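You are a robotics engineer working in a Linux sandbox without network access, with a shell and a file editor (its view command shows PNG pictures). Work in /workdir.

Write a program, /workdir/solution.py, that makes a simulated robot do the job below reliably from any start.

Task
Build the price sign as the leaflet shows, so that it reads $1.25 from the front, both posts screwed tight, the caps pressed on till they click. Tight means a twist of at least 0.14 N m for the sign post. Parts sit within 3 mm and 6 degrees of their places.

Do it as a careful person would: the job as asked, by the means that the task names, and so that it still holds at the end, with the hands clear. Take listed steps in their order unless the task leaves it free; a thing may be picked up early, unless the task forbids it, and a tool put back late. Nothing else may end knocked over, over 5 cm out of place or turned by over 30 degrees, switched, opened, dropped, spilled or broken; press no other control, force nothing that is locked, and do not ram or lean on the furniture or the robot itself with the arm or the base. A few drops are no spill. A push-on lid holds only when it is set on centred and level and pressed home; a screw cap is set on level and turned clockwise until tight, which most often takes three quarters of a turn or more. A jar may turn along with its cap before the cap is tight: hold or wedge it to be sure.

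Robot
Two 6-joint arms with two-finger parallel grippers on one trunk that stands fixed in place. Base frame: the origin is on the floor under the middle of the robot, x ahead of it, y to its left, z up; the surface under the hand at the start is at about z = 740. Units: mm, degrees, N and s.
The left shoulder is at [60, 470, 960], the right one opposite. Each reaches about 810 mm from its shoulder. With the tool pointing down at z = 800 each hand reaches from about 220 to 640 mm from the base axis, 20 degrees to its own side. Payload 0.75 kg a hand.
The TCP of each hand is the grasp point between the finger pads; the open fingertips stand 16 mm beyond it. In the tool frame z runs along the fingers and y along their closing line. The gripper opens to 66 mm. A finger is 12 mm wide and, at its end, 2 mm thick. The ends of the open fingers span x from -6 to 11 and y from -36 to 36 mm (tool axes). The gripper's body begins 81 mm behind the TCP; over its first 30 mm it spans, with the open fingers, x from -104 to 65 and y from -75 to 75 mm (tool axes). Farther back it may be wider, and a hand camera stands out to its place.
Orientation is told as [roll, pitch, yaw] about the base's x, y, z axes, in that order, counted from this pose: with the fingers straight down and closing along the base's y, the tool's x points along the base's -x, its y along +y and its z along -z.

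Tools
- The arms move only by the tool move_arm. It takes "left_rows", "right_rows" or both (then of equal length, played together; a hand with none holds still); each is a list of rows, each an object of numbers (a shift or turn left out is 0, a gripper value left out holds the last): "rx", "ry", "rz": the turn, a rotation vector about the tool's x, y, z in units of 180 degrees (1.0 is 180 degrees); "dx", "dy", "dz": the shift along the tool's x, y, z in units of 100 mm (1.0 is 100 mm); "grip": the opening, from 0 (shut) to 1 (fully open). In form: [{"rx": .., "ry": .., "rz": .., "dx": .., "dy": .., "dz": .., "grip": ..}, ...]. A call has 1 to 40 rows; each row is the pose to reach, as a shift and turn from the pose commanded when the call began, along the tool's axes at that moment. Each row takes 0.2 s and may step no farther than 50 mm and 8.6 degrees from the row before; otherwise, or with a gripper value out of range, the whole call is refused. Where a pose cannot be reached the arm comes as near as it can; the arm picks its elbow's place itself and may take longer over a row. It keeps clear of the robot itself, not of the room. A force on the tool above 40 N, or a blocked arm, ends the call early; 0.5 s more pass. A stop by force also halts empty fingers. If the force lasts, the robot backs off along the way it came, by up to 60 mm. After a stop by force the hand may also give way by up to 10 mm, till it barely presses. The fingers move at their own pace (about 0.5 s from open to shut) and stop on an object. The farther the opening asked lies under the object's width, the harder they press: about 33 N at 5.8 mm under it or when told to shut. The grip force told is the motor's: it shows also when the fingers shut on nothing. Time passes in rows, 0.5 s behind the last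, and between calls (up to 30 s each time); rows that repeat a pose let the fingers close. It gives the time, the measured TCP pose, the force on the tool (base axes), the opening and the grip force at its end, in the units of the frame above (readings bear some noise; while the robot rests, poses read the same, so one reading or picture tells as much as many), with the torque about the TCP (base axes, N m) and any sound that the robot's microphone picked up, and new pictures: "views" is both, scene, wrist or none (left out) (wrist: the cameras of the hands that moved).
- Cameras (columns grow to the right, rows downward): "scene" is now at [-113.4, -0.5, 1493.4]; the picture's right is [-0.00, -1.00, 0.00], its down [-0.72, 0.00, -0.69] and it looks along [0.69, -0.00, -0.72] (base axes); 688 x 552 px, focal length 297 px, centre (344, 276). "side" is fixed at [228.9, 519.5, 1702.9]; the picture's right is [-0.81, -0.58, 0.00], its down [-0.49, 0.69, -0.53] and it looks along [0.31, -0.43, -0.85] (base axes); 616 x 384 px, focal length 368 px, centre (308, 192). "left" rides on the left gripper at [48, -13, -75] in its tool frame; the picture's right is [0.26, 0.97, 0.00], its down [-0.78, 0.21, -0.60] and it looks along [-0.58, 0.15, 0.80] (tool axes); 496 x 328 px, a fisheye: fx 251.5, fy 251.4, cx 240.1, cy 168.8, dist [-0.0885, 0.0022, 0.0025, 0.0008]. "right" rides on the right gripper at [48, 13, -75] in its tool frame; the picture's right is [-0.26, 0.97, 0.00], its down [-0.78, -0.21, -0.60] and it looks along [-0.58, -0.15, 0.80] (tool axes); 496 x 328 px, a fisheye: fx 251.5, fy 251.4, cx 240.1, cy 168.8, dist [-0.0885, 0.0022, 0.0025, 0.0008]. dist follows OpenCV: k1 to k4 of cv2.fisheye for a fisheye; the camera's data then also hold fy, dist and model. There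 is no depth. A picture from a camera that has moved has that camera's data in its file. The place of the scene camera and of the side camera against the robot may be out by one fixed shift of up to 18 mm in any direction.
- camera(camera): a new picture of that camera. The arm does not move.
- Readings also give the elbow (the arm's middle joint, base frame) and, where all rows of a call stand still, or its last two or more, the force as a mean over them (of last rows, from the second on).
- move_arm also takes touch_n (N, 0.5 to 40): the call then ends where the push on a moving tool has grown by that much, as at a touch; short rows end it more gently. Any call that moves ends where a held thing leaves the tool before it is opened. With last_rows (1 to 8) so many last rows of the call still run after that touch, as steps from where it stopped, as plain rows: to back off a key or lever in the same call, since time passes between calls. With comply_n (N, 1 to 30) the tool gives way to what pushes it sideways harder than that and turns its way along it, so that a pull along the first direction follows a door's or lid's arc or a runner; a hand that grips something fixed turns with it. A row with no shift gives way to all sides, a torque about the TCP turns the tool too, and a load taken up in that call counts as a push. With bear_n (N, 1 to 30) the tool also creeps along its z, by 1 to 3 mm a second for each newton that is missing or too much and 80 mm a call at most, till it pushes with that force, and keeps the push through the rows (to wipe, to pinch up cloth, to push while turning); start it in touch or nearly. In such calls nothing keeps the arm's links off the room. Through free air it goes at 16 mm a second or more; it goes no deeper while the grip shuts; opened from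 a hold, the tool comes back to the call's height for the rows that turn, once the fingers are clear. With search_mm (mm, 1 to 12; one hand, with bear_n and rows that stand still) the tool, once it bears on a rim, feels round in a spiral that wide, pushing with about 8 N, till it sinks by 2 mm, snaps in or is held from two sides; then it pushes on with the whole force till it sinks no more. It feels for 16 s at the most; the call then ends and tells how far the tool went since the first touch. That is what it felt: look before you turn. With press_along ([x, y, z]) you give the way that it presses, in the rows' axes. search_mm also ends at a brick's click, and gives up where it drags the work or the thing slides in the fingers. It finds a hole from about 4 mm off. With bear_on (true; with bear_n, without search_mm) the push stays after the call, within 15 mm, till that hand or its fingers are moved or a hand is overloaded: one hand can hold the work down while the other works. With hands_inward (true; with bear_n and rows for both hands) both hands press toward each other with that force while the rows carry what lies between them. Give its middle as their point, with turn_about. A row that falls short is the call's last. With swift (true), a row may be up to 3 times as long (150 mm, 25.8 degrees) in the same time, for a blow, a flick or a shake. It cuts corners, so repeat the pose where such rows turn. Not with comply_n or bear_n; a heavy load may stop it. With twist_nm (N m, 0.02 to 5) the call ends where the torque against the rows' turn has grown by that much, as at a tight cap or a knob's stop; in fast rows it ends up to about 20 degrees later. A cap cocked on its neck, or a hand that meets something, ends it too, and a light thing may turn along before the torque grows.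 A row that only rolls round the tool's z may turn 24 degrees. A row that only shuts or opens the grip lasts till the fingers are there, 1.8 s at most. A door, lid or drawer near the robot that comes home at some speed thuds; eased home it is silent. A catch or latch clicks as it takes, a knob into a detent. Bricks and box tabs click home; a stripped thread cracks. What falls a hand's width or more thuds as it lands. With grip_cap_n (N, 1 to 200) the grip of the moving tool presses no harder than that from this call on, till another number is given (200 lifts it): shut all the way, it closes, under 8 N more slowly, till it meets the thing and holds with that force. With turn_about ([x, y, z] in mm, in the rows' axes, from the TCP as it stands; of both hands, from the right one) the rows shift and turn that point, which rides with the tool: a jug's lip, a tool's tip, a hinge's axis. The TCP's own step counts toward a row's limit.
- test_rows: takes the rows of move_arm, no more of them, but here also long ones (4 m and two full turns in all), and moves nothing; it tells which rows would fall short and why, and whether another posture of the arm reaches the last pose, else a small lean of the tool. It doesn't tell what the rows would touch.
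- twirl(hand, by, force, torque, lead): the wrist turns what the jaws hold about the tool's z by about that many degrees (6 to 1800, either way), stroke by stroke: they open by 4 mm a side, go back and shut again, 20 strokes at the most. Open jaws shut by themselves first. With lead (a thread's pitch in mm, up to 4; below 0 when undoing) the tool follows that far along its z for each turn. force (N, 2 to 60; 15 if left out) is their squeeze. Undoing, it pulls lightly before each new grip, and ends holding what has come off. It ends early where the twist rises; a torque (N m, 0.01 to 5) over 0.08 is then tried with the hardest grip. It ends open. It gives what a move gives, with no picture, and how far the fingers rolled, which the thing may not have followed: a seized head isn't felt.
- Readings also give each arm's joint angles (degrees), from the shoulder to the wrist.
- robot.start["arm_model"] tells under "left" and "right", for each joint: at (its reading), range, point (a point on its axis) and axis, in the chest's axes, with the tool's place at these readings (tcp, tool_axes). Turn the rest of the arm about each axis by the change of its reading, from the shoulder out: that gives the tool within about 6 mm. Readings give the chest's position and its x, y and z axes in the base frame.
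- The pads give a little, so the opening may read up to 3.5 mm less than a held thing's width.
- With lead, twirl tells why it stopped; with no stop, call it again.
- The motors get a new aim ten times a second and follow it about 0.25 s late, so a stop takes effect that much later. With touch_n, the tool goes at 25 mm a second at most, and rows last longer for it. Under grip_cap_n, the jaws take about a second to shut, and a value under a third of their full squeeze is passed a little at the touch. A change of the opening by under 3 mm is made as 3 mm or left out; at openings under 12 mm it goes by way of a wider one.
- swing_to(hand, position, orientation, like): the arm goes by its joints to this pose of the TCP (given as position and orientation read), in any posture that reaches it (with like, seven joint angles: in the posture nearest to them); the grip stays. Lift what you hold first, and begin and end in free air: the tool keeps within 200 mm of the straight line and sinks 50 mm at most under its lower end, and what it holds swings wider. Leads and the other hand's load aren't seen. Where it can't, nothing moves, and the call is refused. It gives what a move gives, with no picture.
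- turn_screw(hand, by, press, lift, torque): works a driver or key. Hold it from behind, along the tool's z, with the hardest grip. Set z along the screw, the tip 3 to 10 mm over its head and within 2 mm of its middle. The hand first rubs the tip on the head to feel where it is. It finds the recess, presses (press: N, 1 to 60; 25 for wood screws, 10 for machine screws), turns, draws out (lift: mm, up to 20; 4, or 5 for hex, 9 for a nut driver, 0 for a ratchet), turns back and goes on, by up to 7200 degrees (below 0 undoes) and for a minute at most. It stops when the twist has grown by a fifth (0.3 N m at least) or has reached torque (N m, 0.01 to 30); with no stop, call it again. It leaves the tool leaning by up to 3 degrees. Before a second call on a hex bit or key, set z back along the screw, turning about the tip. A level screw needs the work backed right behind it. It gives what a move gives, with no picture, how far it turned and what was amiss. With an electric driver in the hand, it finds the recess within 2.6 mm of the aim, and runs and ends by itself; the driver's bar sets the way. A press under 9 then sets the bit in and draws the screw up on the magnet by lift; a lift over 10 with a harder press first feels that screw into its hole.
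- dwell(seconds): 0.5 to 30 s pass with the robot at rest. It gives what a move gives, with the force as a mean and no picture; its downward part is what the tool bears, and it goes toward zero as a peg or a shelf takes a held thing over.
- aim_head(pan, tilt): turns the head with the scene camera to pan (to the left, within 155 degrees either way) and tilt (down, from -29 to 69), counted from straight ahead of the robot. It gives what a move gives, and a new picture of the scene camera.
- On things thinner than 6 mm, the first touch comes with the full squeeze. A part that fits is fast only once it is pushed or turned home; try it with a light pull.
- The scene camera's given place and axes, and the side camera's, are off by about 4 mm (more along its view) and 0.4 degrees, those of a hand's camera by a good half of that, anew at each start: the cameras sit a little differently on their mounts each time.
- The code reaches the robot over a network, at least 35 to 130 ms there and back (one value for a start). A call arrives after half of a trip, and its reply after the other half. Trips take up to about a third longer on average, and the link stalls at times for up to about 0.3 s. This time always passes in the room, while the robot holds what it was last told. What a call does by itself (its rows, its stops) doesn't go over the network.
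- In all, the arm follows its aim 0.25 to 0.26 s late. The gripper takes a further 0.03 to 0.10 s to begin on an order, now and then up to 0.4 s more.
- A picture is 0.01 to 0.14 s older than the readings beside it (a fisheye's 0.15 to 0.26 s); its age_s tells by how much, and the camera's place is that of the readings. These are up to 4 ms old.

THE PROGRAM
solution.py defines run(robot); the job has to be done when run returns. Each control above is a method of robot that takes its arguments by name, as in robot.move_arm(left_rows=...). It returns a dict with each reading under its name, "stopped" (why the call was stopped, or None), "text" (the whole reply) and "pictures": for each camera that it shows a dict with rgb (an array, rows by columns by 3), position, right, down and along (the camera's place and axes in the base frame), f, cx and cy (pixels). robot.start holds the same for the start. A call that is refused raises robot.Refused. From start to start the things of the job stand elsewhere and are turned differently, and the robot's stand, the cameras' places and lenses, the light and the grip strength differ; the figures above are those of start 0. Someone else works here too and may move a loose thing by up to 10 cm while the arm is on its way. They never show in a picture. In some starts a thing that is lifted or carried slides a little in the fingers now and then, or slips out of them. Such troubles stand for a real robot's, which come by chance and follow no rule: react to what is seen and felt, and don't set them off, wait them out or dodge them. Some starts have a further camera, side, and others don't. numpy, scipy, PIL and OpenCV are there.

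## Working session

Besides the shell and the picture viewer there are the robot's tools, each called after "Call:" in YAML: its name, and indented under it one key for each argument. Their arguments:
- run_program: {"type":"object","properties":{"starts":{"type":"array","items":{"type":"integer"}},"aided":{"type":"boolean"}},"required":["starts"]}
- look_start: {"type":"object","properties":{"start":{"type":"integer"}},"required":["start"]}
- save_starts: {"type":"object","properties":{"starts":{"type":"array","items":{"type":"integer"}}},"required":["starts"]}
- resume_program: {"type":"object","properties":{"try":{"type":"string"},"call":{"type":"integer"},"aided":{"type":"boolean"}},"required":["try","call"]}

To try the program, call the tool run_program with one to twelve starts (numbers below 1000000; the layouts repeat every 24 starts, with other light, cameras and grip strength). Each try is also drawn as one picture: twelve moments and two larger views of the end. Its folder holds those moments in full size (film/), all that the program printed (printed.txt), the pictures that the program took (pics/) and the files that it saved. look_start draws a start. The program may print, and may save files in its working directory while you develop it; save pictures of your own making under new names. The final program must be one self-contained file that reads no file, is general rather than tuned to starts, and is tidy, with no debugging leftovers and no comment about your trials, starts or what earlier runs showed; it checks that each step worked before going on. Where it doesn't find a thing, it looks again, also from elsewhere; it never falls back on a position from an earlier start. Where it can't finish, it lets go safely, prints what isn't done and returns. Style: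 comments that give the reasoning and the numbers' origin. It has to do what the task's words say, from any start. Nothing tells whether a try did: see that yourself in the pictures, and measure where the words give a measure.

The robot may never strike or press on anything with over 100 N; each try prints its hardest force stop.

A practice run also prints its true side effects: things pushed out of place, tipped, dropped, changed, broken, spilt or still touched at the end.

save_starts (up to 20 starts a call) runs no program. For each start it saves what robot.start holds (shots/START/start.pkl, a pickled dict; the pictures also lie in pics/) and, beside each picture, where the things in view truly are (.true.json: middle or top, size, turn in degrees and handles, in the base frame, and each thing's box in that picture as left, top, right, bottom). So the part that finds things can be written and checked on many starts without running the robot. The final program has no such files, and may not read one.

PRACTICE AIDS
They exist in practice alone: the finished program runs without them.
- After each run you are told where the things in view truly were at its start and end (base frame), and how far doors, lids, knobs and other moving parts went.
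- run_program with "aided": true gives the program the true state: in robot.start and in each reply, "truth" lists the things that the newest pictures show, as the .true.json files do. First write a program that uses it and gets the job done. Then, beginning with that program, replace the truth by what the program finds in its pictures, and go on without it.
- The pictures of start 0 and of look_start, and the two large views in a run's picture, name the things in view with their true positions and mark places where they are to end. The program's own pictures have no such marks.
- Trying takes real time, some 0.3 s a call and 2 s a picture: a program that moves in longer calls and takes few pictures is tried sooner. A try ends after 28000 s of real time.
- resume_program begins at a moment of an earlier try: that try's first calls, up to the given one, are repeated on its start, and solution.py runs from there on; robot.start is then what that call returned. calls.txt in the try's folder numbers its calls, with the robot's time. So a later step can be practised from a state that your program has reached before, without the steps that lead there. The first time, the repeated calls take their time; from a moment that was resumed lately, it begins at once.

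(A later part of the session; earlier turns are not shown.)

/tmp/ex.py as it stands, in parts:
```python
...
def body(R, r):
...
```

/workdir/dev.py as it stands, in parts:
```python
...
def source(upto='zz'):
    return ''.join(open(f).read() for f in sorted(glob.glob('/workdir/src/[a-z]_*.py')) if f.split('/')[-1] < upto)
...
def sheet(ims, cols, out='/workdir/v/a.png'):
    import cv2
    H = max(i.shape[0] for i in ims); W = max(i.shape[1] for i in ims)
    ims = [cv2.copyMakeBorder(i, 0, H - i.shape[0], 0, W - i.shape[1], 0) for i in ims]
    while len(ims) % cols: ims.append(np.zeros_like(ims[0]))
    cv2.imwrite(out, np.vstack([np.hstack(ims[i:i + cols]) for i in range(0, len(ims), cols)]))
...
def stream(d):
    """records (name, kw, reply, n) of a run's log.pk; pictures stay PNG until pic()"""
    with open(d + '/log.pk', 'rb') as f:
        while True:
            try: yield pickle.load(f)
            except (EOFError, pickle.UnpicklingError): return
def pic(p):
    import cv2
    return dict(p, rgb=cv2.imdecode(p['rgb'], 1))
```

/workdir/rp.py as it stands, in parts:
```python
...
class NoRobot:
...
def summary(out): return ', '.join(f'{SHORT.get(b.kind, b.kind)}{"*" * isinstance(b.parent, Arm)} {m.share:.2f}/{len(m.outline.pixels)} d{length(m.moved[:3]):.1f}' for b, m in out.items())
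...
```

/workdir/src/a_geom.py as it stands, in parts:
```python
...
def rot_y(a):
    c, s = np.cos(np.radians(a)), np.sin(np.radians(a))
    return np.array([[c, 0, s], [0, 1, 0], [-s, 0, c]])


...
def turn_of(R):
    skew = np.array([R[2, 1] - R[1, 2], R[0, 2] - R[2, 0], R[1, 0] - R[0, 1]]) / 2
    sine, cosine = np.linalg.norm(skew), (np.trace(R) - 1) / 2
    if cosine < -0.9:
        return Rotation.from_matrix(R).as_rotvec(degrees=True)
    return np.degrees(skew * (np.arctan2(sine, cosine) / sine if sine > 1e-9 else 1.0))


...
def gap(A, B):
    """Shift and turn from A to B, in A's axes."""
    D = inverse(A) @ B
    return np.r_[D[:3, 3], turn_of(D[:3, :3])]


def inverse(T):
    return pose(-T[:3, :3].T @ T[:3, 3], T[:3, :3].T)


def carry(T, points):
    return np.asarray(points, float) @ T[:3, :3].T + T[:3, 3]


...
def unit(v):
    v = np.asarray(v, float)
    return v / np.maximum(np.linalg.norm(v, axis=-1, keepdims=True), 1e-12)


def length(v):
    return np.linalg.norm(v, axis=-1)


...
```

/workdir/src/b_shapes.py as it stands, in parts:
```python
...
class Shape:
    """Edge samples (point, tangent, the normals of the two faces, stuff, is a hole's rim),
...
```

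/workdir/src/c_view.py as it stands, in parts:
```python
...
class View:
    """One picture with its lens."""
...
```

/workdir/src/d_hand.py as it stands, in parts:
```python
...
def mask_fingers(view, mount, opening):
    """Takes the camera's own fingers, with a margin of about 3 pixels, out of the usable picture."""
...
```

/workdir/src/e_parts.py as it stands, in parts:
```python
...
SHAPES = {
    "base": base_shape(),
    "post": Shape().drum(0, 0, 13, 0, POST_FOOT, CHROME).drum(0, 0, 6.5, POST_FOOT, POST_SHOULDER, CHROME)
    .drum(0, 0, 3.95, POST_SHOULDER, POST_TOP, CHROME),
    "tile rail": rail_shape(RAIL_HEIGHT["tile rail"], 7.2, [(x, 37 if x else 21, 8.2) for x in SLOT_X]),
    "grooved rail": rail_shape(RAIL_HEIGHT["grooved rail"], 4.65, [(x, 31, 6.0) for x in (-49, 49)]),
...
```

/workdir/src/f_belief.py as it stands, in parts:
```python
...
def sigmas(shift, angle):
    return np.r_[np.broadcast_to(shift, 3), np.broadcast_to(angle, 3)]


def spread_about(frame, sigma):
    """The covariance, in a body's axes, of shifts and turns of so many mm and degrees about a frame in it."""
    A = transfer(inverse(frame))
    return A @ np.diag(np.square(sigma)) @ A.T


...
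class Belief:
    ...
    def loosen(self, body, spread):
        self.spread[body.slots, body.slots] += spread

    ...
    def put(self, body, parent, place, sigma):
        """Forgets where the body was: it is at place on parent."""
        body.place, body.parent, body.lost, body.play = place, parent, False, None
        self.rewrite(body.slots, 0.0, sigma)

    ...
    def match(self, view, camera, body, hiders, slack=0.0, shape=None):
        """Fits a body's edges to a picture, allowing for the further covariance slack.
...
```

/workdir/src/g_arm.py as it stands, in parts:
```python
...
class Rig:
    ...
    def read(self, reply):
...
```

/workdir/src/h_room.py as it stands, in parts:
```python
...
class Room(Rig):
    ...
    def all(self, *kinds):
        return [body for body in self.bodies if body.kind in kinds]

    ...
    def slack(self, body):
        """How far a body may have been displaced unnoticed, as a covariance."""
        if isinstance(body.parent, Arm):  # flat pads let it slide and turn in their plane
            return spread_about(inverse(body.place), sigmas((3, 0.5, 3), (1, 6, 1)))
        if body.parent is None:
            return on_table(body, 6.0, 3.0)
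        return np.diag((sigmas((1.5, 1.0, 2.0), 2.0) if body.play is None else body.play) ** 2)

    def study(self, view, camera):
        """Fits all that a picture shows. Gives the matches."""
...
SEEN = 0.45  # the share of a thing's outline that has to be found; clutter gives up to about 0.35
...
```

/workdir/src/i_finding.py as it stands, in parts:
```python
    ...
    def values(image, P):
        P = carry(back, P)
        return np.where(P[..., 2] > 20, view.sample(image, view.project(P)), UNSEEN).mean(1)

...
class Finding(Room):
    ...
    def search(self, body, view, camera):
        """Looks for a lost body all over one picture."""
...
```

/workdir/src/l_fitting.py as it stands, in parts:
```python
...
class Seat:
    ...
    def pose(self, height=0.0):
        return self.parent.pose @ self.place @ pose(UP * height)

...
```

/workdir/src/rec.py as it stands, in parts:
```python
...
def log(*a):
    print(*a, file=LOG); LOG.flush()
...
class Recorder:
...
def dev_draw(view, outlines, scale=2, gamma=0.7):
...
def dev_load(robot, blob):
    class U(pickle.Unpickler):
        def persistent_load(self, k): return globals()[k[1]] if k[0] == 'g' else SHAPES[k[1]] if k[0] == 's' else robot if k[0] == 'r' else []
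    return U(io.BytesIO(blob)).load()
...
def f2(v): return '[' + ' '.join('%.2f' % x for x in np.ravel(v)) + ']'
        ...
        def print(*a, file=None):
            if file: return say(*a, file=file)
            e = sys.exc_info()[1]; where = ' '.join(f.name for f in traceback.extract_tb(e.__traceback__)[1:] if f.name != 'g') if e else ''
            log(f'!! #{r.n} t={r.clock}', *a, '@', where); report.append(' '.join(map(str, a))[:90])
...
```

View /workdir/v/a.png

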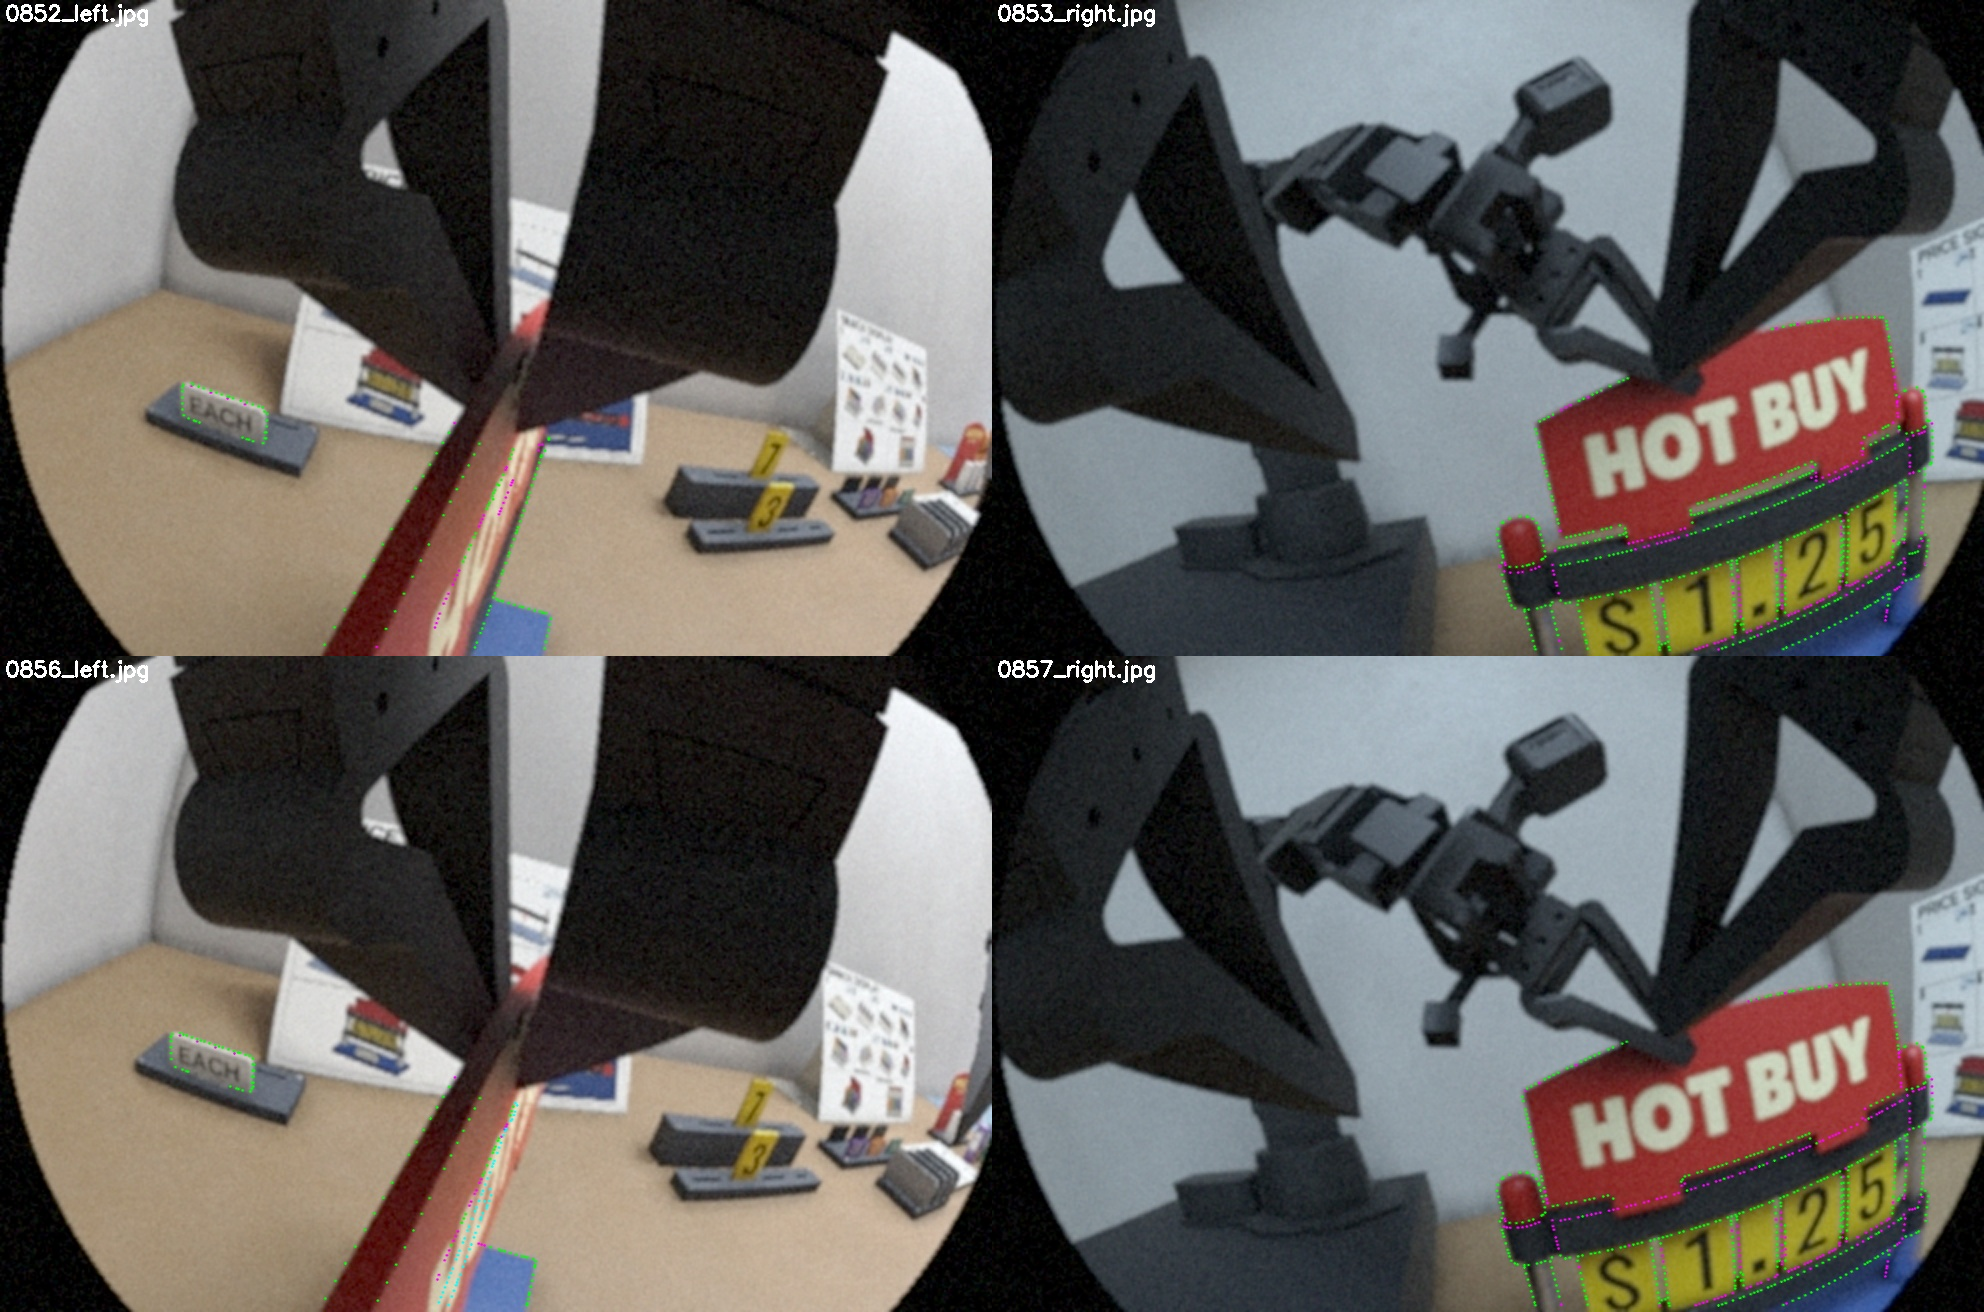

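```bash
cd /workdir && cat > t76.py <<'E'
# t76.py run kind parentkind starts: true minus estimated centre of a held part against its parent (base axes), at looks near the seat
from dev import *; exec(source())
run,kind,par=int(sys.argv[1]),sys.argv[2],sys.argv[3]
for s in sys.argv[4:]:
    E=[]; tr={}
    for name,kw,r,n in stream(f'runs/{run:03d}_start{s}'):
        if name=='camera': tr[n]=r.get('truth') or []
        if name=='note' and kw=='look':
            B=r[2]['bodies']; held=[b for b in B if b[0]==kind and isinstance(b[3],str)]
            if not held: continue
            P=[b for b in B if b[0]==par][0]; base=[b for b in B if b[0]=='base'][0][1]
            c=[carry(b[1],(SHAPES[b[0]].low+SHAPES[b[0]].high)/2) for b in (held[0],P)]
            if length(c[0]-c[1])>130: continue
            t=[[np.array(t['centre']) for t in tr.get(r[0],[])+tr.get(r[0]-1,[]) if t['name'].endswith(k.split()[-1]) and length(np.array(t['centre'])-x)<25] for k,x in zip((kind,par),c)]
            if t[0] and t[1] and r[1]!=held[0][3]: E.append(((t[0][0]-t[1][0])-(c[0]-c[1]))@base[:3,:3])
    E=np.array(E)
    if len(E): print(s,len(E),'mean',E.mean(0),'sd',E.std(0),'last',E[-1], 'y:',E[:12,1].round(1))
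E
python t76.py 20 "header card" "grooved rail" 60 61 62 63 64 66 67 68 69 70 71; python t76.py 20 "foot card" base 60 61 62 63 64 66 67 68 69 70 71
```

```text
60 4 mean [-0.32 -1.04  0.51] sd [0.16 0.27 0.24] last [-0.59 -1.23  0.81] y: [-1.4 -0.8 -0.8 -1.2]
61 3 mean [-0.39 -0.57  0.4 ] sd [0.43 0.11 0.36] last [-0.97 -0.71  0.46] y: [-0.5 -0.5 -0.7]
62 5 mean [-0.8  -0.36  0.58] sd [0.49 0.35 0.16] last [-1.6  -0.5   0.79] y: [-0.1 -0.8  0.2 -0.6 -0.5]
63 10 mean [3.99 1.57 0.07] sd [1.51 0.79 0.5 ] last [ 1.88  0.92 -0.79] y: [1.4 1.5 1.8 2.1 2.2 0.  2.8 2.2 0.7 0.9]
64 3 mean [ 0.57  2.04 -0.88] sd [0.43 0.54 0.42] last [-0.03  1.34 -1.34] y: [2.6 2.1 1.3]
66 51 mean [-0.06 -2.36  1.37] sd [0.26 1.07 0.48] last [-0.45 -1.15  0.2 ] y: [-1.8 -1.9 -1.9 -3.4 -2.3 -2.7 -2.9 -1.7 -3.4 -1.6 -2.9 -2.8]
67 3 mean [-0.21 -0.2   0.22] sd [0.5  0.26 0.35] last [-0.89  0.17  0.44] y: [-0.4 -0.4  0.2]
68 13 mean [2.24 1.67 0.23] sd [1.37 0.72 0.32] last [ 2.9   2.06 -0.38] y: [1.2 0.8 2.1 2.8 1.  2.5 2.4 0.9 2.1 1.  2.2 0.7]
69 35 mean [-0.01 -2.62  1.52] sd [0.32 0.66 0.49] last [-0.6  -3.12 -0.12] y: [-1.4 -2.4 -2.4 -2.5 -1.4 -2.  -2.2 -2.6 -2.4 -2.2 -1.9 -2.7]
70 3 mean [-0.16  0.01  0.03] sd [0.12 0.35 0.4 ] last [0.   0.07 0.45] y: [ 0.4 -0.4  0.1]
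71 3 mean [-0.79 -2.    0.49] sd [0.33 0.21 0.41] last [-1.24 -1.72  0.97] y: [-2.2 -2.  -1.7]
60 4 mean [ 0.55 -0.98  1.54] sd [0.61 0.35 1.03] last [ 0.81 -1.12  2.78] y: [-0.4 -1.2 -1.2 -1.1]
61 5 mean [-1.7  -5.27  0.71] sd [1.69 2.12 2.03] last [-4.75 -7.73  4.25] y: [-1.4 -6.5 -5.3 -5.4 -7.7]
62 4 mean [ 0.84  0.87 -0.19] sd [0.41 0.76 0.19] last [ 0.18  1.33 -0.19] y: [ 1.4 -0.4  1.2  1.3]
63 5 mean [ 0.6   0.67 -1.2 ] sd [0.72 0.55 0.98] last [-0.2   0.79 -0.91] y: [0.4 0.5 1.7 0.  0.8]
64 4 mean [ 2.64 -2.04  0.87] sd [1.45 2.36 0.83] last [ 4.88 -4.52  1.63] y: [ 0.1  0.5 -4.3 -4.5]
66 3 mean [-0.34 -0.64  1.24] sd [0.02 0.28 0.88] last [-0.36 -0.97  2.41] y: [-0.3 -0.7 -1. ]
67 6 mean [1.21 0.35 0.32] sd [0.35 0.36 0.45] last [1.65 0.24 0.57] y: [ 0.1 -0.1  0.8  0.2  0.8  0.2]
68 5 mean [ 0.45 -1.2   2.16] sd [0.13 0.24 0.74] last [ 0.53 -1.43  2.95] y: [-0.9 -1.2 -1.1 -1.5 -1.4]
69 2 mean [ 0.3  -2.36  2.21] sd [0.4  0.01 0.18] last [ 0.7  -2.35  2.39] y: [-2.4 -2.4]
70 4 mean [-0.89 -1.92  1.55] sd [0.34 2.01 1.11] last [-1.43 -5.3   2.69] y: [-0.4 -0.4 -1.6 -5.3]
71 4 mean [0.29 0.57 0.23] sd [0.49 0.48 0.2 ] last [0.3  0.57 0.56] y: [0.2 0.1 1.4 0.6]
```

```bash
cd /workdir && cat rp.py | cut -c1-200; sed -n 262,280p src/i_finding.py; sed -n 1,58p src/c_view.py
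```

```text
# offline replay: looks(dir, pred) yields (n, job, view, camera) ; python rp.py RUN START n...
from dev import *
import os
exec(source()); _cwd=os.getcwd(); os.chdir('/tmp'); exec(open('/workdir/src/rec.py').read()); os.chdir(_cwd)
class NoRobot:
    class Refused(Exception): pass
def looks(d, pred):
    pics={}
    for name,kw,r,n in stream(d):
        if name=='camera':
            pics[n]=r; pics.pop(n-6,None)
        if name=='note' and kw=='before' and pred(r[0]):
            job=dev_load(NoRobot(), zlib.decompress(r[2])); h=r[1]
            view=View(pic(pics[r[0]]['pictures'][h]))
            if h!='scene': mask_fingers(view, job.arms[h].camera.place, job.arms[h].opening)
            view.truth=pics[r[0]].get('truth')
            yield r[0], job, view, job.arms[h].camera if h!='scene' else job.head
def summary(out): return ', '.join(f'{SHORT.get(b.kind, b.kind)}{"*" * isinstance(b.parent, Arm)} {m.share:.2f}/{len(m.outline.pixels)} d{length(m.moved[:3]):.1f}' for b, m in out.items())
def crop(view, out, body, cam, half=45, scale=4):
    im=dev_draw(view,[(m.outline,m.share>=SEEN) for m in out.values()],scale)
    u,v=view.project(carry(inverse(cam.pose)@body.pose,(body.shape.low+body.shape.high)/2))
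    u,v=(view.width-u)*scale,(view.height-v)*scale
    return cv2.getRectSubPix(np.ascontiguousarray(im),(2*half*scale,2*half*scale),(float(u),float(v)))
if __name__=='__main__':
    d=f'runs/{int(sys.argv[1]):03d}_start{sys.argv[2]}'; ns=[int(a) for a in sys.argv[3:]]; ims=[]
    for n,job,view,cam in looks(d,lambda n:n in ns):
        out=job.study(view,cam); print(n,summary(out)); ims.append(dev_draw(view,[(m.outline,m.share>=SEEN) for m in out.values()]))
    sheet(ims,min(2,len(ims)))
        """Fits all that the pictures (view, camera) show, and notes which loose things are no longer where they were.
        Gives for each body in view the best share of its outline that was found."""
        shares, plain = {}, set()
        for view, camera in views:
            for body, match in self.study(view, camera).items():
                shares[body] = max(match.share, shares.get(body, 0.0))
                plain |= {body} if len(match.outline.pixels) > (18 if body.kind == "cap" else 45) else set()
        for body in plain:
            body.checked |= shares[body] > (0.68 if body.kind == "post" else 0.55)
            vouched = any(shares[other] > 0.6 for other in plain if other.rides_on(body))
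            if body.parent is None and shares[body] < (0.25 if body.checked else 0.42) and not vouched:
                body.lost = True
        return shares

    def look(self, *arms):
        self.call("dwell", seconds=0.5)  # the pictures are a quarter of a second old
        self.views = [(self.picture(arm), arm.camera) for arm in arms]
        return self.review(self.views)

# ---------------------------------------------------------------------------
# Pictures, and fitting shapes to the edges in them.
# ---------------------------------------------------------------------------

GAMMA = 2.2


def ramp(value, low, high):
    return np.clip((value - low) / (high - low), 0.0, 1.0)


def traits(rgb):
    """For each stuff a number that is high on it; ratios, so that the light's strength drops out."""
    r, g, b = rgb[..., 0], rgb[..., 1], rgb[..., 2]
    blue = (b - r) / (b + r + 20)
    dark = -np.log((r + g + b) / 3 + 12)
    red = (r - np.maximum(g, b) - 0.7 * np.maximum(g - b, 0)) / (r + g + 20)  # near 0 on the table's wood
    return np.stack([blue, (np.minimum(r, g) - b) / (g + b + 20), red, dark, np.log(np.minimum(r, b) + 12),
                     0 * r, blue + 0.3 * dark], -1)


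class View:
    """One picture with its lens."""

    def __init__(self, picture):
        self.rgb = np.asarray(picture["rgb"], np.float32)
        self.height, self.width = self.rgb.shape[:2]
        # The lens blurs light, not pixel values, so edges lie true only with the gamma taken out.
        self.light = cv2.GaussianBlur(self.rgb ** GAMMA, (0, 0), 0.6)
        self.f = np.array([picture["f"], picture.get("fy", picture["f"])])
        self.dist = picture.get("dist")
        self.centre = np.array([picture["cx"], picture["cy"]]) - (0.5 if self.dist is None else 0.0)
        u, _, v = np.linalg.svd(np.array([picture["right"], picture["down"], picture["along"]], float).T)
        self.given = pose(picture["position"], u @ v)
        self.likeness = None
        self.usable = np.zeros((self.height, self.width), bool)
        self.usable[3:-3, 3:-3] = True
        if self.dist is not None:
            rows, columns = np.mgrid[:self.height, :self.width]
            self.usable &= np.hypot(columns - self.centre[0], rows - self.centre[1]) < 245  # the image circle

    def _bent(self, angle):
        return angle * np.polyval(np.r_[self.dist[::-1], 1.0], angle * angle)

    def project(self, P):
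        if self.dist is None:
            return P[..., :2] / np.maximum(P[..., 2:], 1e-3) * self.f + self.centre
        radius = np.maximum(length(P[..., :2]), 1e-9)
        angle = np.minimum(np.arctan2(radius, P[..., 2]), 1.5)
        return P[..., :2] * (self._bent(angle) / radius)[..., None] * self.f + self.centre

    def rays(self, pixels):
        d = (np.asarray(pixels, float) - self.centre) / self.f
        if self.dist is None:
            return unit(np.concatenate([d, np.ones_like(d[..., :1])], -1))
        angles = np.linspace(0, 1.5, 600)
        angle = np.interp(length(d), self._bent(angles), angles)[..., None]
        return np.concatenate([unit(d) * np.sin(angle), np.cos(angle)], -1)
```

```bash
cd /workdir && cat > seq.py <<'E'
# cache the calls from the take of a kind to its release:  python seq.py run starts...
from dev import *; import re, os
run=int(sys.argv[1]); os.makedirs('seq',exist_ok=True)
for s in sys.argv[2:]:
    d=f'runs/{run:03d}_start{s}'; L=open(d+'/log.txt').read().split('\n'); spans=[]
    for i,l in enumerate(L):
        if '>enter' in l:
            kind=re.match(r'.* (?:left|right) ([a-z ]+) [0-9.]+ [0-9.]+',l)[1]
            j=max(k for k in range(i) if '<take' in L[k]); n0=int(re.search(r'#(\d+)',L[j])[1])
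            e=next(k for k in range(i+1,len(L)) if not L[k].startswith('    ') and not L[k].startswith('  #') and 'anchor' not in L[k]); n1=int(re.search(r'#(\d+)',L[e])[1])
            ch=[int(re.search(r'#(\d+)',x)[1]) for x in L[i:e] if 'check_hold' in x]
            if ch and not any(sp[1]==n0 for sp in spans): spans.append([kind,n0,ch[:7][-1],None,[]])
    for name,kw,r,n in stream(d):
        for sp in spans:
            if name=='note' and kw=='before' and r[0]==sp[1]: sp[3]=r[2]
            if name!='note' and sp[1]<=n<=sp[2]: sp[4].append((name,kw,r,n))
    pickle.dump(spans,open(f'seq/{run}_{s}.pk','wb'))
E
python seq.py 20 $(seq 60 71) && du -sh seq && cat > t77.py <<'E'
# t77.py kind 'patch code' files : replay; true minus estimated held part against its target
exec(open('rp.py').read().split("if __name__")[0])
kind=sys.argv[1]; V=False; SHOW=[]; exec(sys.argv[2]); files=sys.argv[3:] or sorted(glob.glob('seq/*.pk'))
TARGET={'header card':'grooved rail','foot card':'base','tile':'tile rail','point tile':'tile rail','post':'base','tile rail':'base','grooved rail':'base','cap':'grooved rail'}
ALL=[]; ims=[]
for f in files:
  for k,n0,n1,blob,calls in pickle.load(open(f,'rb')):
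    if k!=kind or blob is None: continue
    R=dev_load(NoRobot(),zlib.decompress(blob)); arm=next(a for a in R.arms.values() if a.held); part=arm.held; tgt=R.all(TARGET[kind])[0]; E=[]; tr=[]; fresh=False
    for name,kw,r,n in calls:
        if name!='camera':
            if 'left_position' in r: R.read(r)
            fresh=True; tr=[]; continue
        h=kw['camera']; a=R.arms[h]; view=View(pic(r['pictures'][h])); mask_fingers(view,a.camera.place,a.opening); tr+=r.get('truth') or []
        if fresh: R.belief.loosen(part,R.slack(part)/9); fresh=False
        out=R.study(view,a.camera)
        if V: print('   ',n,h[0],summary(out)[:150],f2(gap(pose(),part.place@arm.hold.place)))
        if n in SHOW: ims.append(dev_draw(view,[(m.outline,m.share>=SEEN) for m in out.values()]))
        c=[carry(b.pose,(b.shape.low+b.shape.high)/2) for b in (part,tgt)]
        t=[[np.array(t['centre']) for t in tr if t['name'].endswith(b.kind.split()[-1]) and length(np.array(t['centre'])-x)<25] for b,x in zip((part,tgt),c)]
        if t[0] and t[1] and a is not arm:
            E.append(((t[0][0]-t[1][0])-(c[0]-c[1]))@R.base.pose[:3,:3])
            if V: print('        err',E[-1])
    if len(E)>1: E=np.array(E[1:]); ALL.append(E.mean(0)); print(f[4:-3],n0,len(E),'mean',E.mean(0),'sd',E.std(0),'hand',f2(gap(pose(),part.place@arm.hold.place)),arm.hold.yaw,arm.hold.pitch)
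print('rms',np.sqrt(np.mean(np.square(ALL),0)),'mean',np.mean(ALL,0))
if ims: sheet(ims,2)
E
time python t77.py "header card" ""
```

```text
335M	seq
20_60 809 3 mean [-0.34 -0.93  0.62] sd [0.18 0.21 0.17] hand [1.35 0.17 2.37 0.90 1.10 0.25] 0 30
20_61 721 2 mean [-0.59 -0.62  0.63] sd [0.38 0.1  0.17] hand [-5.18 0.02 -1.08 -0.02 0.81 0.26] 0 30
20_62 676 4 mean [-0.93 -0.43  0.61] sd [0.45 0.36 0.16] hand [0.91 -0.41 -0.98 -1.22 0.35 0.14] 0 30
20_63 747 7 mean [4.75 1.83 0.14] sd [1.36 0.83 0.47] hand [-10.92 0.42 2.17 -1.89 -4.33 -1.30] 180 -30
20_64 821 2 mean [ 0.45  1.74 -1.16] sd [0.48 0.4  0.18] hand [4.43 -0.20 1.54 -2.21 -0.06 -1.32] 180 -30
20_66 907 7 mean [-0.12 -2.54  1.23] sd [0.21 0.63 0.36] hand [2.26 -0.08 5.03 -3.87 3.78 2.19] 0 30
20_66 1112 2 mean [-0.3  -1.33  0.32] sd [0.15 0.18 0.13] hand [-1.53 0.17 6.35 -0.12 25.62 0.47] 0 30
20_67 774 2 mean [-0.01  0.09  0.46] sd [0.03 0.48 0.03] hand [0.29 0.16 -1.51 0.04 0.06 0.06] 0 30
20_68 677 7 mean [2.33 1.78 0.32] sd [1.47 0.77 0.26] hand [0.47 0.07 -0.95 0.14 -2.18 0.03] 180 -30
20_69 709 7 mean [ 0.1  -2.21  1.24] sd [0.25 0.38 0.45] hand [-0.05 -0.51 -2.04 -4.43 2.95 2.16] 0 30
20_70 709 2 mean [-0.1  -0.18  0.3 ] sd [0.1  0.26 0.16] hand [1.13 -0.42 2.16 -0.50 -0.49 0.43] 0 30
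20_71 693 2 mean [-0.83 -1.87  0.96] sd [0.4  0.15 0.  ] hand [0.96 0.29 -0.75 -0.10 0.11 -0.55] 0 15
rms [1.59 1.52 0.76] mean [ 0.37 -0.39  0.47]
real	0m58.596s
user	1m30.339s
sys	0m0.767s
```

```bash
cd /workdir && cat > /tmp/p1.py <<'E'
_sl=Room.slack
def slack(self,body):
    if isinstance(body.parent,Arm): return spread_about(inverse(body.place),sigmas((3,SY,3),(SR,6,SR)))
    return _sl(self,body)
Room.slack=slack
_sf=Shape.seen_from
def seen_from(self,eye):
    if self.edges.shape[0] and self in (SHAPES['header card'],SHAPES['foot card']):
        e=self.edges; s=unit(eye-e[:,:3]); keep=np.maximum((e[:,6:9]*s).sum(1),(e[:,9:12]*s).sum(1))>GR
        self.edges=e[keep]; out=_sf(self,eye); self.edges=e; return out
    return _sf(self,eye)
Shape.seen_from=seen_from
E
export OMP_NUM_THREADS=1 OPENBLAS_NUM_THREADS=1; (python t77.py "header card" "SY,SR,GR=.1,.15,0;exec(open('/tmp/p1.py').read())" > /tmp/o1 &  python t77.py "header card" "SY,SR,GR=.1,.15,0.3;exec(open('/tmp/p1.py').read())" > /tmp/o2; wait); cat /tmp/o1 /tmp/o2
```

```text
20_60 809 3 mean [-0.31 -0.97  0.54] sd [0.36 0.37 0.18] hand [1.00 0.09 2.40 0.32 1.32 0.07] 0 30
20_61 721 2 mean [-0.6  -0.57  0.62] sd [0.39 0.08 0.17] hand [-5.21 0.02 -1.04 0.08 0.81 0.19] 0 30
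20_62 676 4 mean [-0.76 -0.17  0.35] sd [0.33 0.26 0.18] hand [1.05 0.03 -0.77 -0.07 0.14 -0.01] 0 30
20_63 747 7 mean [5.15 2.21 0.24] sd [0.52 0.46 0.54] hand [-10.79 0.33 2.31 -1.78 -4.21 -1.28] 180 -30
20_64 821 2 mean [ 0.5   1.85 -1.21] sd [0.46 0.39 0.21] hand [4.39 -0.24 1.53 -2.43 -0.04 -1.13] 180 -30
20_66 907 7 mean [-0.11 -2.55  1.26] sd [0.23 0.67 0.38] hand [2.23 0.00 5.10 -3.63 3.80 1.96] 0 30
20_66 1112 2 mean [-0.33 -1.54  0.4 ] sd [0.11 0.19 0.02] hand [-1.47 0.56 6.44 -0.46 25.66 0.93] 0 30
20_67 774 2 mean [-0.01  0.18  0.44] sd [0.03 0.5  0.04] hand [0.25 0.11 -1.57 0.12 0.01 0.03] 0 30
20_68 677 7 mean [3.8  2.68 0.06] sd [0.33 0.24 0.46] hand [-1.32 0.27 -2.85 -2.05 -2.37 -1.06] 180 -30
20_69 709 7 mean [0.33 0.01 0.21] sd [0.28 0.38 0.39] hand [-0.05 -0.22 -2.15 -0.09 2.87 0.20] 0 30
20_70 709 2 mean [-0.03 -0.31  0.27] sd [0.11 0.32 0.18] hand [1.23 0.04 2.22 0.04 -0.49 -0.02] 0 30
20_71 693 2 mean [-0.83 -1.77  0.94] sd [0.39 0.19 0.  ] hand [0.87 0.25 -0.56 0.10 0.03 -0.35] 0 15
rms [1.9  1.55 0.66] mean [ 0.57 -0.08  0.34]
20_60 809 3 mean [-0.36 -1.5   0.73] sd [0.33 0.61 0.22] hand [1.19 0.21 2.33 -0.26 1.26 0.17] 0 30
20_61 721 2 mean [-0.76 -1.07  0.94] sd [0.38 0.04 0.33] hand [-5.24 0.19 -0.98 -0.50 0.88 0.28] 0 30
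20_62 676 4 mean [-0.93 -0.53  0.54] sd [0.33 0.25 0.2 ] hand [1.01 0.10 -0.79 -0.51 0.22 0.08] 0 30
20_63 747 7 mean [1.52 0.5  0.73] sd [0.5  0.42 0.38] hand [-7.60 0.02 5.06 0.43 -4.43 0.39] 180 -30
20_64 821 2 mean [ 0.25  0.53 -0.1 ] sd [0.5  0.41 0.14] hand [3.34 -0.17 2.70 -0.10 0.49 0.27] 180 -30
20_66 907 7 mean [ 0.12 -0.48  0.36] sd [0.22 0.7  0.27] hand [1.99 -0.02 4.92 -0.46 3.90 0.25] 0 30
20_66 1112 2 mean [-0.49 -1.11  0.18] sd [0.15 0.12 0.13] hand [-1.82 0.11 6.51 -0.50 25.70 0.47] 0 30
20_67 774 2 mean [-0.06  0.34  0.41] sd [0.05 0.49 0.04] hand [0.27 0.09 -1.66 0.28 -0.01 0.00] 0 30
20_68 677 7 mean [0.58 0.94 0.8 ] sd [0.33 0.22 0.25] hand [0.58 0.17 -0.39 0.26 -2.15 0.32] 180 -30
20_69 709 7 mean [ 0.31 -0.16  0.29] sd [0.28 0.39 0.39] hand [-0.16 -0.25 -2.02 -0.51 2.90 0.41] 0 30
20_70 709 2 mean [ 0.47 -0.75  0.59] sd [0.54 0.43 0.04] hand [2.29 0.10 1.75 -0.27 -0.65 0.18] 0 30
20_71 693 2 mean [-0.61 -1.12  0.72] sd [0.31 0.27 0.  ] hand [1.21 0.18 -0.72 1.24 -0.07 -0.45] 0 15
rms [0.66 0.84 0.59] mean [ 0.   -0.37  0.52]
```

```bash
cd /workdir && python - <<'E'
s=open('t77.py').read()
s=s.replace("E=[]; tr=[]; fresh=False","E=[]; tr=[]; fresh=False; START(R,arm)").replace("V=False; SHOW=[];","V=False; SHOW=[]; START=lambda R,a: None;")
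open('t77.py','w').write(s)
E
cat >> /tmp/p1.py <<'E'
def START(R,arm):
    part,grip=arm.held,arm.hold; seat=part.place@grip.place
    ideal=pose((seat[0,3],0,seat[2,3]),rot_y(turn_of(seat[:3,:3])[1]))@inverse(grip.place)
    R.belief.put(part,arm,ideal,np.zeros(6)); R.belief.loosen(part,spread_about(grip.place,sigmas((1.6,PY,1.6),(PR,2.8,PR))))
E
export OMP_NUM_THREADS=1 OPENBLAS_NUM_THREADS=1; (python t77.py "header card" "SY,SR,GR,PY,PR=.1,.15,0.3,.2,.2;exec(open('/tmp/p1.py').read())" > /tmp/o1 &  python t77.py "foot card" "SY,SR,GR,PY,PR=.1,.15,0.3,.2,.2;exec(open('/tmp/p1.py').read())" > /tmp/o2;  python t77.py "foot card" "" > /tmp/o3; wait); cat /tmp/o1 /tmp/o2 /tmp/o3
```

```text
20_60 809 3 mean [-0.33 -1.29  0.68] sd [0.3  0.59 0.21] hand [1.22 0.13 2.24 0.03 1.24 0.09] 0 30
20_61 721 2 mean [-0.64 -0.91  0.79] sd [0.41 0.05 0.31] hand [-5.14 0.11 -1.02 -0.22 0.76 0.22] 0 30
20_62 676 4 mean [-0.92 -0.48  0.47] sd [0.32 0.25 0.21] hand [1.03 0.09 -0.79 -0.33 0.22 0.04] 0 30
20_63 747 7 mean [0.96 0.36 0.69] sd [0.61 0.44 0.39] hand [-7.37 -0.01 5.23 0.35 -4.19 0.29] 180 -30
20_64 821 2 mean [0.14 0.35 0.08] sd [0.49 0.4  0.16] hand [3.58 -0.11 3.01 0.27 0.45 0.30] 180 -30
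20_66 907 7 mean [ 0.12 -0.47  0.35] sd [0.22 0.69 0.27] hand [2.01 -0.02 4.95 -0.35 3.90 0.19] 0 30
20_66 1112 2 mean [-0.49 -1.07  0.15] sd [0.15 0.13 0.12] hand [-1.81 0.11 6.48 -0.34 25.70 0.29] 0 30
20_67 774 2 mean [-0.08  0.21  0.45] sd [0.06 0.5  0.05] hand [0.29 0.07 -1.79 0.04 0.01 0.02] 0 30
20_68 677 7 mean [0.62 0.94 0.74] sd [0.31 0.23 0.22] hand [0.62 0.11 -0.50 0.19 -2.16 0.23] 180 -30
20_69 709 7 mean [ 0.3  -0.15  0.27] sd [0.28 0.39 0.4 ] hand [-0.14 -0.18 -1.94 -0.38 2.89 0.30] 0 30
20_70 709 2 mean [ 0.84 -0.61  0.45] sd [0.15 0.37 0.12] hand [2.25 0.08 1.59 -0.14 -0.65 0.06] 0 30
20_71 693 2 mean [-0.42 -1.35  0.74] sd [0.37 0.26 0.04] hand [1.44 0.03 -1.17 0.55 -0.11 -0.27] 0 15
rms [0.57 0.79 0.54] mean [ 0.01 -0.37  0.49]
20_60 849 3 mean [-1.17 -0.29  0.65] sd [0.21 0.19 0.29] hand [0.12 0.17 2.63 -0.01 -1.43 0.15] 0 0
20_61 755 4 mean [-1.6  -5.52 -0.04] sd [1.02 0.25 0.99] hand [-0.11 0.29 10.32 -0.01 -2.62 0.25] 0 0
20_62 722 3 mean [ 0.82  0.71 -0.11] sd [0.38 0.82 0.16] hand [0.13 0.07 3.92 0.39 0.33 0.06] 180 0
20_63 814 4 mean [1.34 0.38 0.5 ] sd [0.58 1.2  1.11] hand [-1.12 0.11 6.97 0.09 -2.75 0.19] 180 0
20_64 860 3 mean [ 2.89 -2.37  1.  ] sd [1.28 2.19 0.71] hand [6.79 0.03 -3.23 -0.07 -0.64 -0.24] 0 0
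20_66 1151 2 mean [-0.86 -0.72  1.61] sd [0.06 0.16 0.68] hand [-1.27 0.05 -0.90 0.00 -2.05 0.07] 0 0
20_67 809 5 mean [1.   0.34 0.45] sd [0.3  0.39 0.12] hand [-0.41 0.02 0.95 -0.34 -0.86 0.04] 0 0
20_68 756 4 mean [-0.16 -1.03  1.98] sd [0.19 0.15 0.35] hand [-0.19 0.08 0.08 -0.00 -1.31 0.11] 0 0
20_70 744 3 mean [-0.99 -2.34  1.97] sd [0.24 2.11 0.52] hand [-2.09 0.23 3.17 -0.02 -2.33 0.22] 0 0
20_71 730 3 mean [0.16 0.75 0.25] sd [0.52 0.54 0.19] hand [-1.58 0.07 0.04 -0.29 -0.76 0.00] 0 0
rms [1.33 2.11 1.11] mean [ 0.14 -1.01  0.82]
20_60 849 3 mean [ 0.54 -1.15  2.  ] sd [0.42 0.1  0.51] hand [0.28 0.60 4.62 -0.01 1.47 -0.40] 0 0
20_61 755 4 mean [-1.87 -6.39  1.46] sd [1.96 0.99 2.22] hand [-0.96 0.79 14.98 -2.01 -7.35 1.28] 0 0
20_62 722 3 mean [ 0.81  0.71 -0.11] sd [0.47 0.81 0.14] hand [0.05 0.08 4.06 0.52 0.44 0.32] 180 0
20_63 814 4 mean [ 0.63  0.74 -0.81] sd [0.81 0.6  0.66] hand [-0.57 -0.03 5.61 1.73 -2.94 0.46] 180 0
20_64 860 3 mean [ 3.11 -2.76  1.19] sd [1.38 2.32 0.72] hand [7.43 -0.06 -2.63 -1.73 -1.10 -0.25] 0 0
20_66 1151 2 mean [-0.35 -0.82  1.72] sd [0.   0.14 0.69] hand [-1.18 0.11 -0.73 -0.01 -1.36 -0.04] 0 0
20_67 809 5 mean [1.3  0.22 0.51] sd [0.26 0.34 0.17] hand [-0.29 0.13 1.06 -0.33 -0.58 -0.19] 0 0
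20_68 756 4 mean [ 0.48 -1.33  2.57] sd [0.18 0.23 0.38] hand [-0.05 0.28 0.84 0.16 -0.20 -0.11] 0 0
20_70 744 3 mean [-0.94 -2.49  2.27] sd [0.2  2.13 0.63] hand [-1.57 0.42 3.68 0.34 -3.18 0.39] 0 0
20_71 730 3 mean [0.25 0.68 0.3 ] sd [0.56 0.51 0.2 ] hand [-1.59 0.19 0.11 0.02 -0.33 -0.19] 0 0
rms [1.32 2.45 1.53] mean [ 0.4  -1.26  1.11]
```

```bash
cd /workdir && export OMP_NUM_THREADS=1; python t77.py "foot card" "SY,SR,GR,PY,PR=.1,.15,0.3,.2,.2;exec(open('/tmp/p1.py').read());V=True;SHOW=(869,870,873,874)" seq/20_64.pk | cut -c1-210;  python t77.py "foot card" "SY,SR,GR,PY,PR=.1,.15,0.3,.2,.2;exec(open('/tmp/p1.py').read());V=True" seq/20_70.pk seq/20_61.pk | grep -v " r  \[" | cut -c1-210
```

```text
    860 l base 0.78/70 d0.8, stand 1.00/88 d0.2, Trail 0.88/56 d0.8, foot* 0.91/30 d0.8, tile 0.99/16 d0.5, post 0.88/17 d0.4 [0.22 0.01 -3.97 -0.00 0.11 -0.01]
    865 l base 0.97/64 d1.5, Trail 0.88/136 d0.5, foot* 0.88/30 d0.2, tile 0.89/36 d0.6, tile 0.89/28 d0.4, tile 0.98/49 d0.2, pt 0.89/65 d0.2, Grail 0.49/55 d0 [0.94 0.07 -3.87 -0.01 -0.71 0.02]
    866 r base 0.79/181 d1.2, head 0.98/54 d0.9, Trail 0.93/82 d0.5, Grail 0.92/101 d0.5, foot* 0.92/78 d3.7, tile 0.79/28 d0.3, tile 0.87/63 d0.3, pt 0.89/37 d [3.50 0.01 -4.39 -0.04 0.11 -0.08]
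        err [1.17 0.1  0.02]
    870 l Trail 0.86/126 d0.5, foot* 0.78/32 d1.6, tile 0.88/31 d0.3, tile 0.93/46 d0.2, base 0.57/50 d0.8, Grail 0.50/28 d0.1, pt 0.62/59 d0.2 [3.10 0.05 -4.21 -0.02 -1.18 -0.08]
    871 r head 0.88/34 d0.1, Trail 0.95/93 d0.3, Grail 0.90/87 d0.0, foot* 0.97/78 d1.5, tile 0.84/29 d0.3, tile 0.98/61 d0.1, pt 0.84/39 d0.1, cap 1.00/17 d0.0 [3.67 0.03 -4.44 -0.09 -0.33 -0.11]
        err [1.34 0.71 0.01]
    875 l Trail 0.85/122 d0.3, foot* 0.84/32 d1.8, tile 0.86/26 d0.1, tile 0.93/43 d0.1, base 0.92/46 d4.6, Grail 0.85/19 d0.4, pt 0.60/57 d0.0 [3.34 0.06 -3.87 -0.08 -1.93 -0.11]
    876 r Trail 0.98/94 d1.4, Grail 0.85/83 d1.6, foot* 0.90/69 d1.9, tile 0.72/31 d0.3, tile 0.74/41 d0.6, cap 0.87/15 d0.7, post 1.00/48 d0.6, base 0.60/152 d [5.46 0.07 -3.73 -0.00 -1.21 -0.20]
        err [ 2.86 -4.12  1.65]
    879 l base 0.83/45 d1.8, tile 0.81/27 d0.9, Trail 0.09/120 d0.9, Grail 0.59/21 d0.1, foot* 0.69/36 d1.0, tile 0.79/43 d1.4, pt 0.48/58 d1.2 [5.69 0.05 -3.05 0.01 -1.99 -0.18]
    880 r head 0.85/35 d0.1, Trail 0.96/90 d0.1, Grail 0.80/83 d0.4, foot* 0.90/70 d1.8, tile 0.71/31 d0.0, tile 0.91/59 d0.3, pt 0.71/39 d0.1, cap 1.00/17 d0.2 [6.79 0.03 -3.23 -0.07 -0.64 -0.24]
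        err [ 4.48 -3.71  1.34]
20_64 860 3 mean [ 2.89 -2.37  1.  ] sd [1.28 2.19 0.71] hand [6.79 0.03 -3.23 -0.07 -0.64 -0.24] 0 0
rms [2.89 2.37 1.  ] mean [ 2.89 -2.37  1.  ]
    744 l base 0.87/63 d0.4, stand 1.00/88 d0.5, Trail 0.83/47 d0.1, foot* 0.94/30 d2.0 [-1.12 0.02 -0.04 -0.00 -1.61 -0.01]
    748 l base 0.84/53 d0.6, Trail 0.87/132 d0.3, foot* 0.89/30 d1.6, tile 0.90/40 d1.2, tile 0.98/52 d0.2, pt 0.86/52 d0.1, Grail 0.37/53 d0.7 [-1.48 0.10 0.38 -0.01 -2.98 0.04]
        err [-0.43 -0.38 -0.39]
    752 l Trail 0.92/101 d1.0, foot* 0.92/30 d1.2, tile 0.91/39 d0.3, tile 0.98/50 d0.1, pt 0.80/52 d0.2, base 0.68/47 d0.7, Grail 0.48/33 d0.4 [-1.71 0.15 1.56 -0.01 -3.04 0.12]
        err [-0.76 -0.31  1.25]
    756 l base 0.79/49 d0.4, Trail 0.84/121 d0.3, foot* 0.92/30 d0.9, tile 0.90/42 d0.1, tile 0.98/51 d0.1, pt 0.85/51 d0.1, Grail 0.53/34 d0.1 [-1.91 0.19 2.48 -0.01 -2.66 0.17]
        err [-0.89 -1.46  2.19]
    761 l Trail 0.85/120 d0.7, foot* 0.91/30 d0.7, tile 0.95/34 d0.1, tile 0.98/47 d0.1, pt 0.75/52 d0.2, base 0.93/46 d4.3, Grail 0.25/25 d0.5 [-2.09 0.23 3.17 -0.02 -2.33 0.22]
        err [-1.33 -5.25  2.46]
20_70 744 3 mean [-0.99 -2.34  1.97] sd [0.24 2.11 0.52] hand [-2.09 0.23 3.17 -0.02 -2.33 0.22] 0 0
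    755 l base 0.79/77 d0.5, stand 1.00/89 d0.6, Trail 0.82/65 d0.2, Grail 0.75/19 d0.3, foot* 0.78/32 d1.3, tile 0.91/28 d0.4, post 0.80/33 d0.3 [-0.23 0.05 2.59 -0.00 -0.14 0.01]
    759 l Trail 0.86/133 d1.5, foot* 1.00/32 d1.2, tile 0.96/50 d1.4, pt 0.95/57 d0.3, base 0.61/57 d0.6, rack 0.68/42 d1.1, Grail 0.52/66 d1.2, tile 0.70/35 d0 [-0.38 0.13 3.58 -0.01 -0.59 0.08]
        err [-0.73 -1.06 -0.14]
    763 l rack 0.80/28 d0.1, Trail 0.84/130 d0.5, foot* 0.99/32 d0.9, tile 0.75/35 d0.5, tile 0.96/50 d0.6, pt 0.83/51 d0.4, base 0.91/52 d4.7, Grail 0.50/29 d0 [-0.54 0.20 4.42 -0.01 -0.69 0.14]
        err [ 0.05 -5.86  0.25]
    767 l base 0.91/54 d0.4, rack 0.79/29 d0.3, Grail 0.80/37 d0.5, foot* 0.96/34 d3.7, Trail 0.10/128 d0.7, tile 0.27/34 d0.3, tile 0.82/50 d1.3, pt 0.72/57 d1 [-0.33 0.22 7.77 -0.01 -2.45 0.19]
        err [-2.47 -5.44 -1.69]
    771 l base 0.91/55 d0.2, rack 0.82/27 d0.9, Grail 0.71/41 d0.5, foot* 0.97/34 d1.5, tile 0.94/41 d1.2, tile 0.86/50 d0.7, pt 0.85/51 d0.6, Trail 0.13/130 d0 [-0.10 0.27 9.24 -0.01 -2.32 0.24]
        err [-2.41 -5.6   0.29]
    776 l base 1.00/34 d0.9, rack 0.82/26 d0.8, Grail 0.75/36 d0.6, foot* 0.88/34 d1.1, tile 0.97/35 d1.1, tile 0.80/50 d0.7, pt 0.76/51 d0.6, Trail 0.13/137 d0 [-0.11 0.29 10.32 -0.01 -2.62 0.25]
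        err [-1.59 -5.16  0.97]
20_61 755 4 mean [-1.6  -5.52 -0.04] sd [1.02 0.25 0.99] hand [-0.11 0.29 10.32 -0.01 -2.62 0.25] 0 0
rms [1.33 4.24 1.39] mean [-1.3  -3.93  0.96]
```

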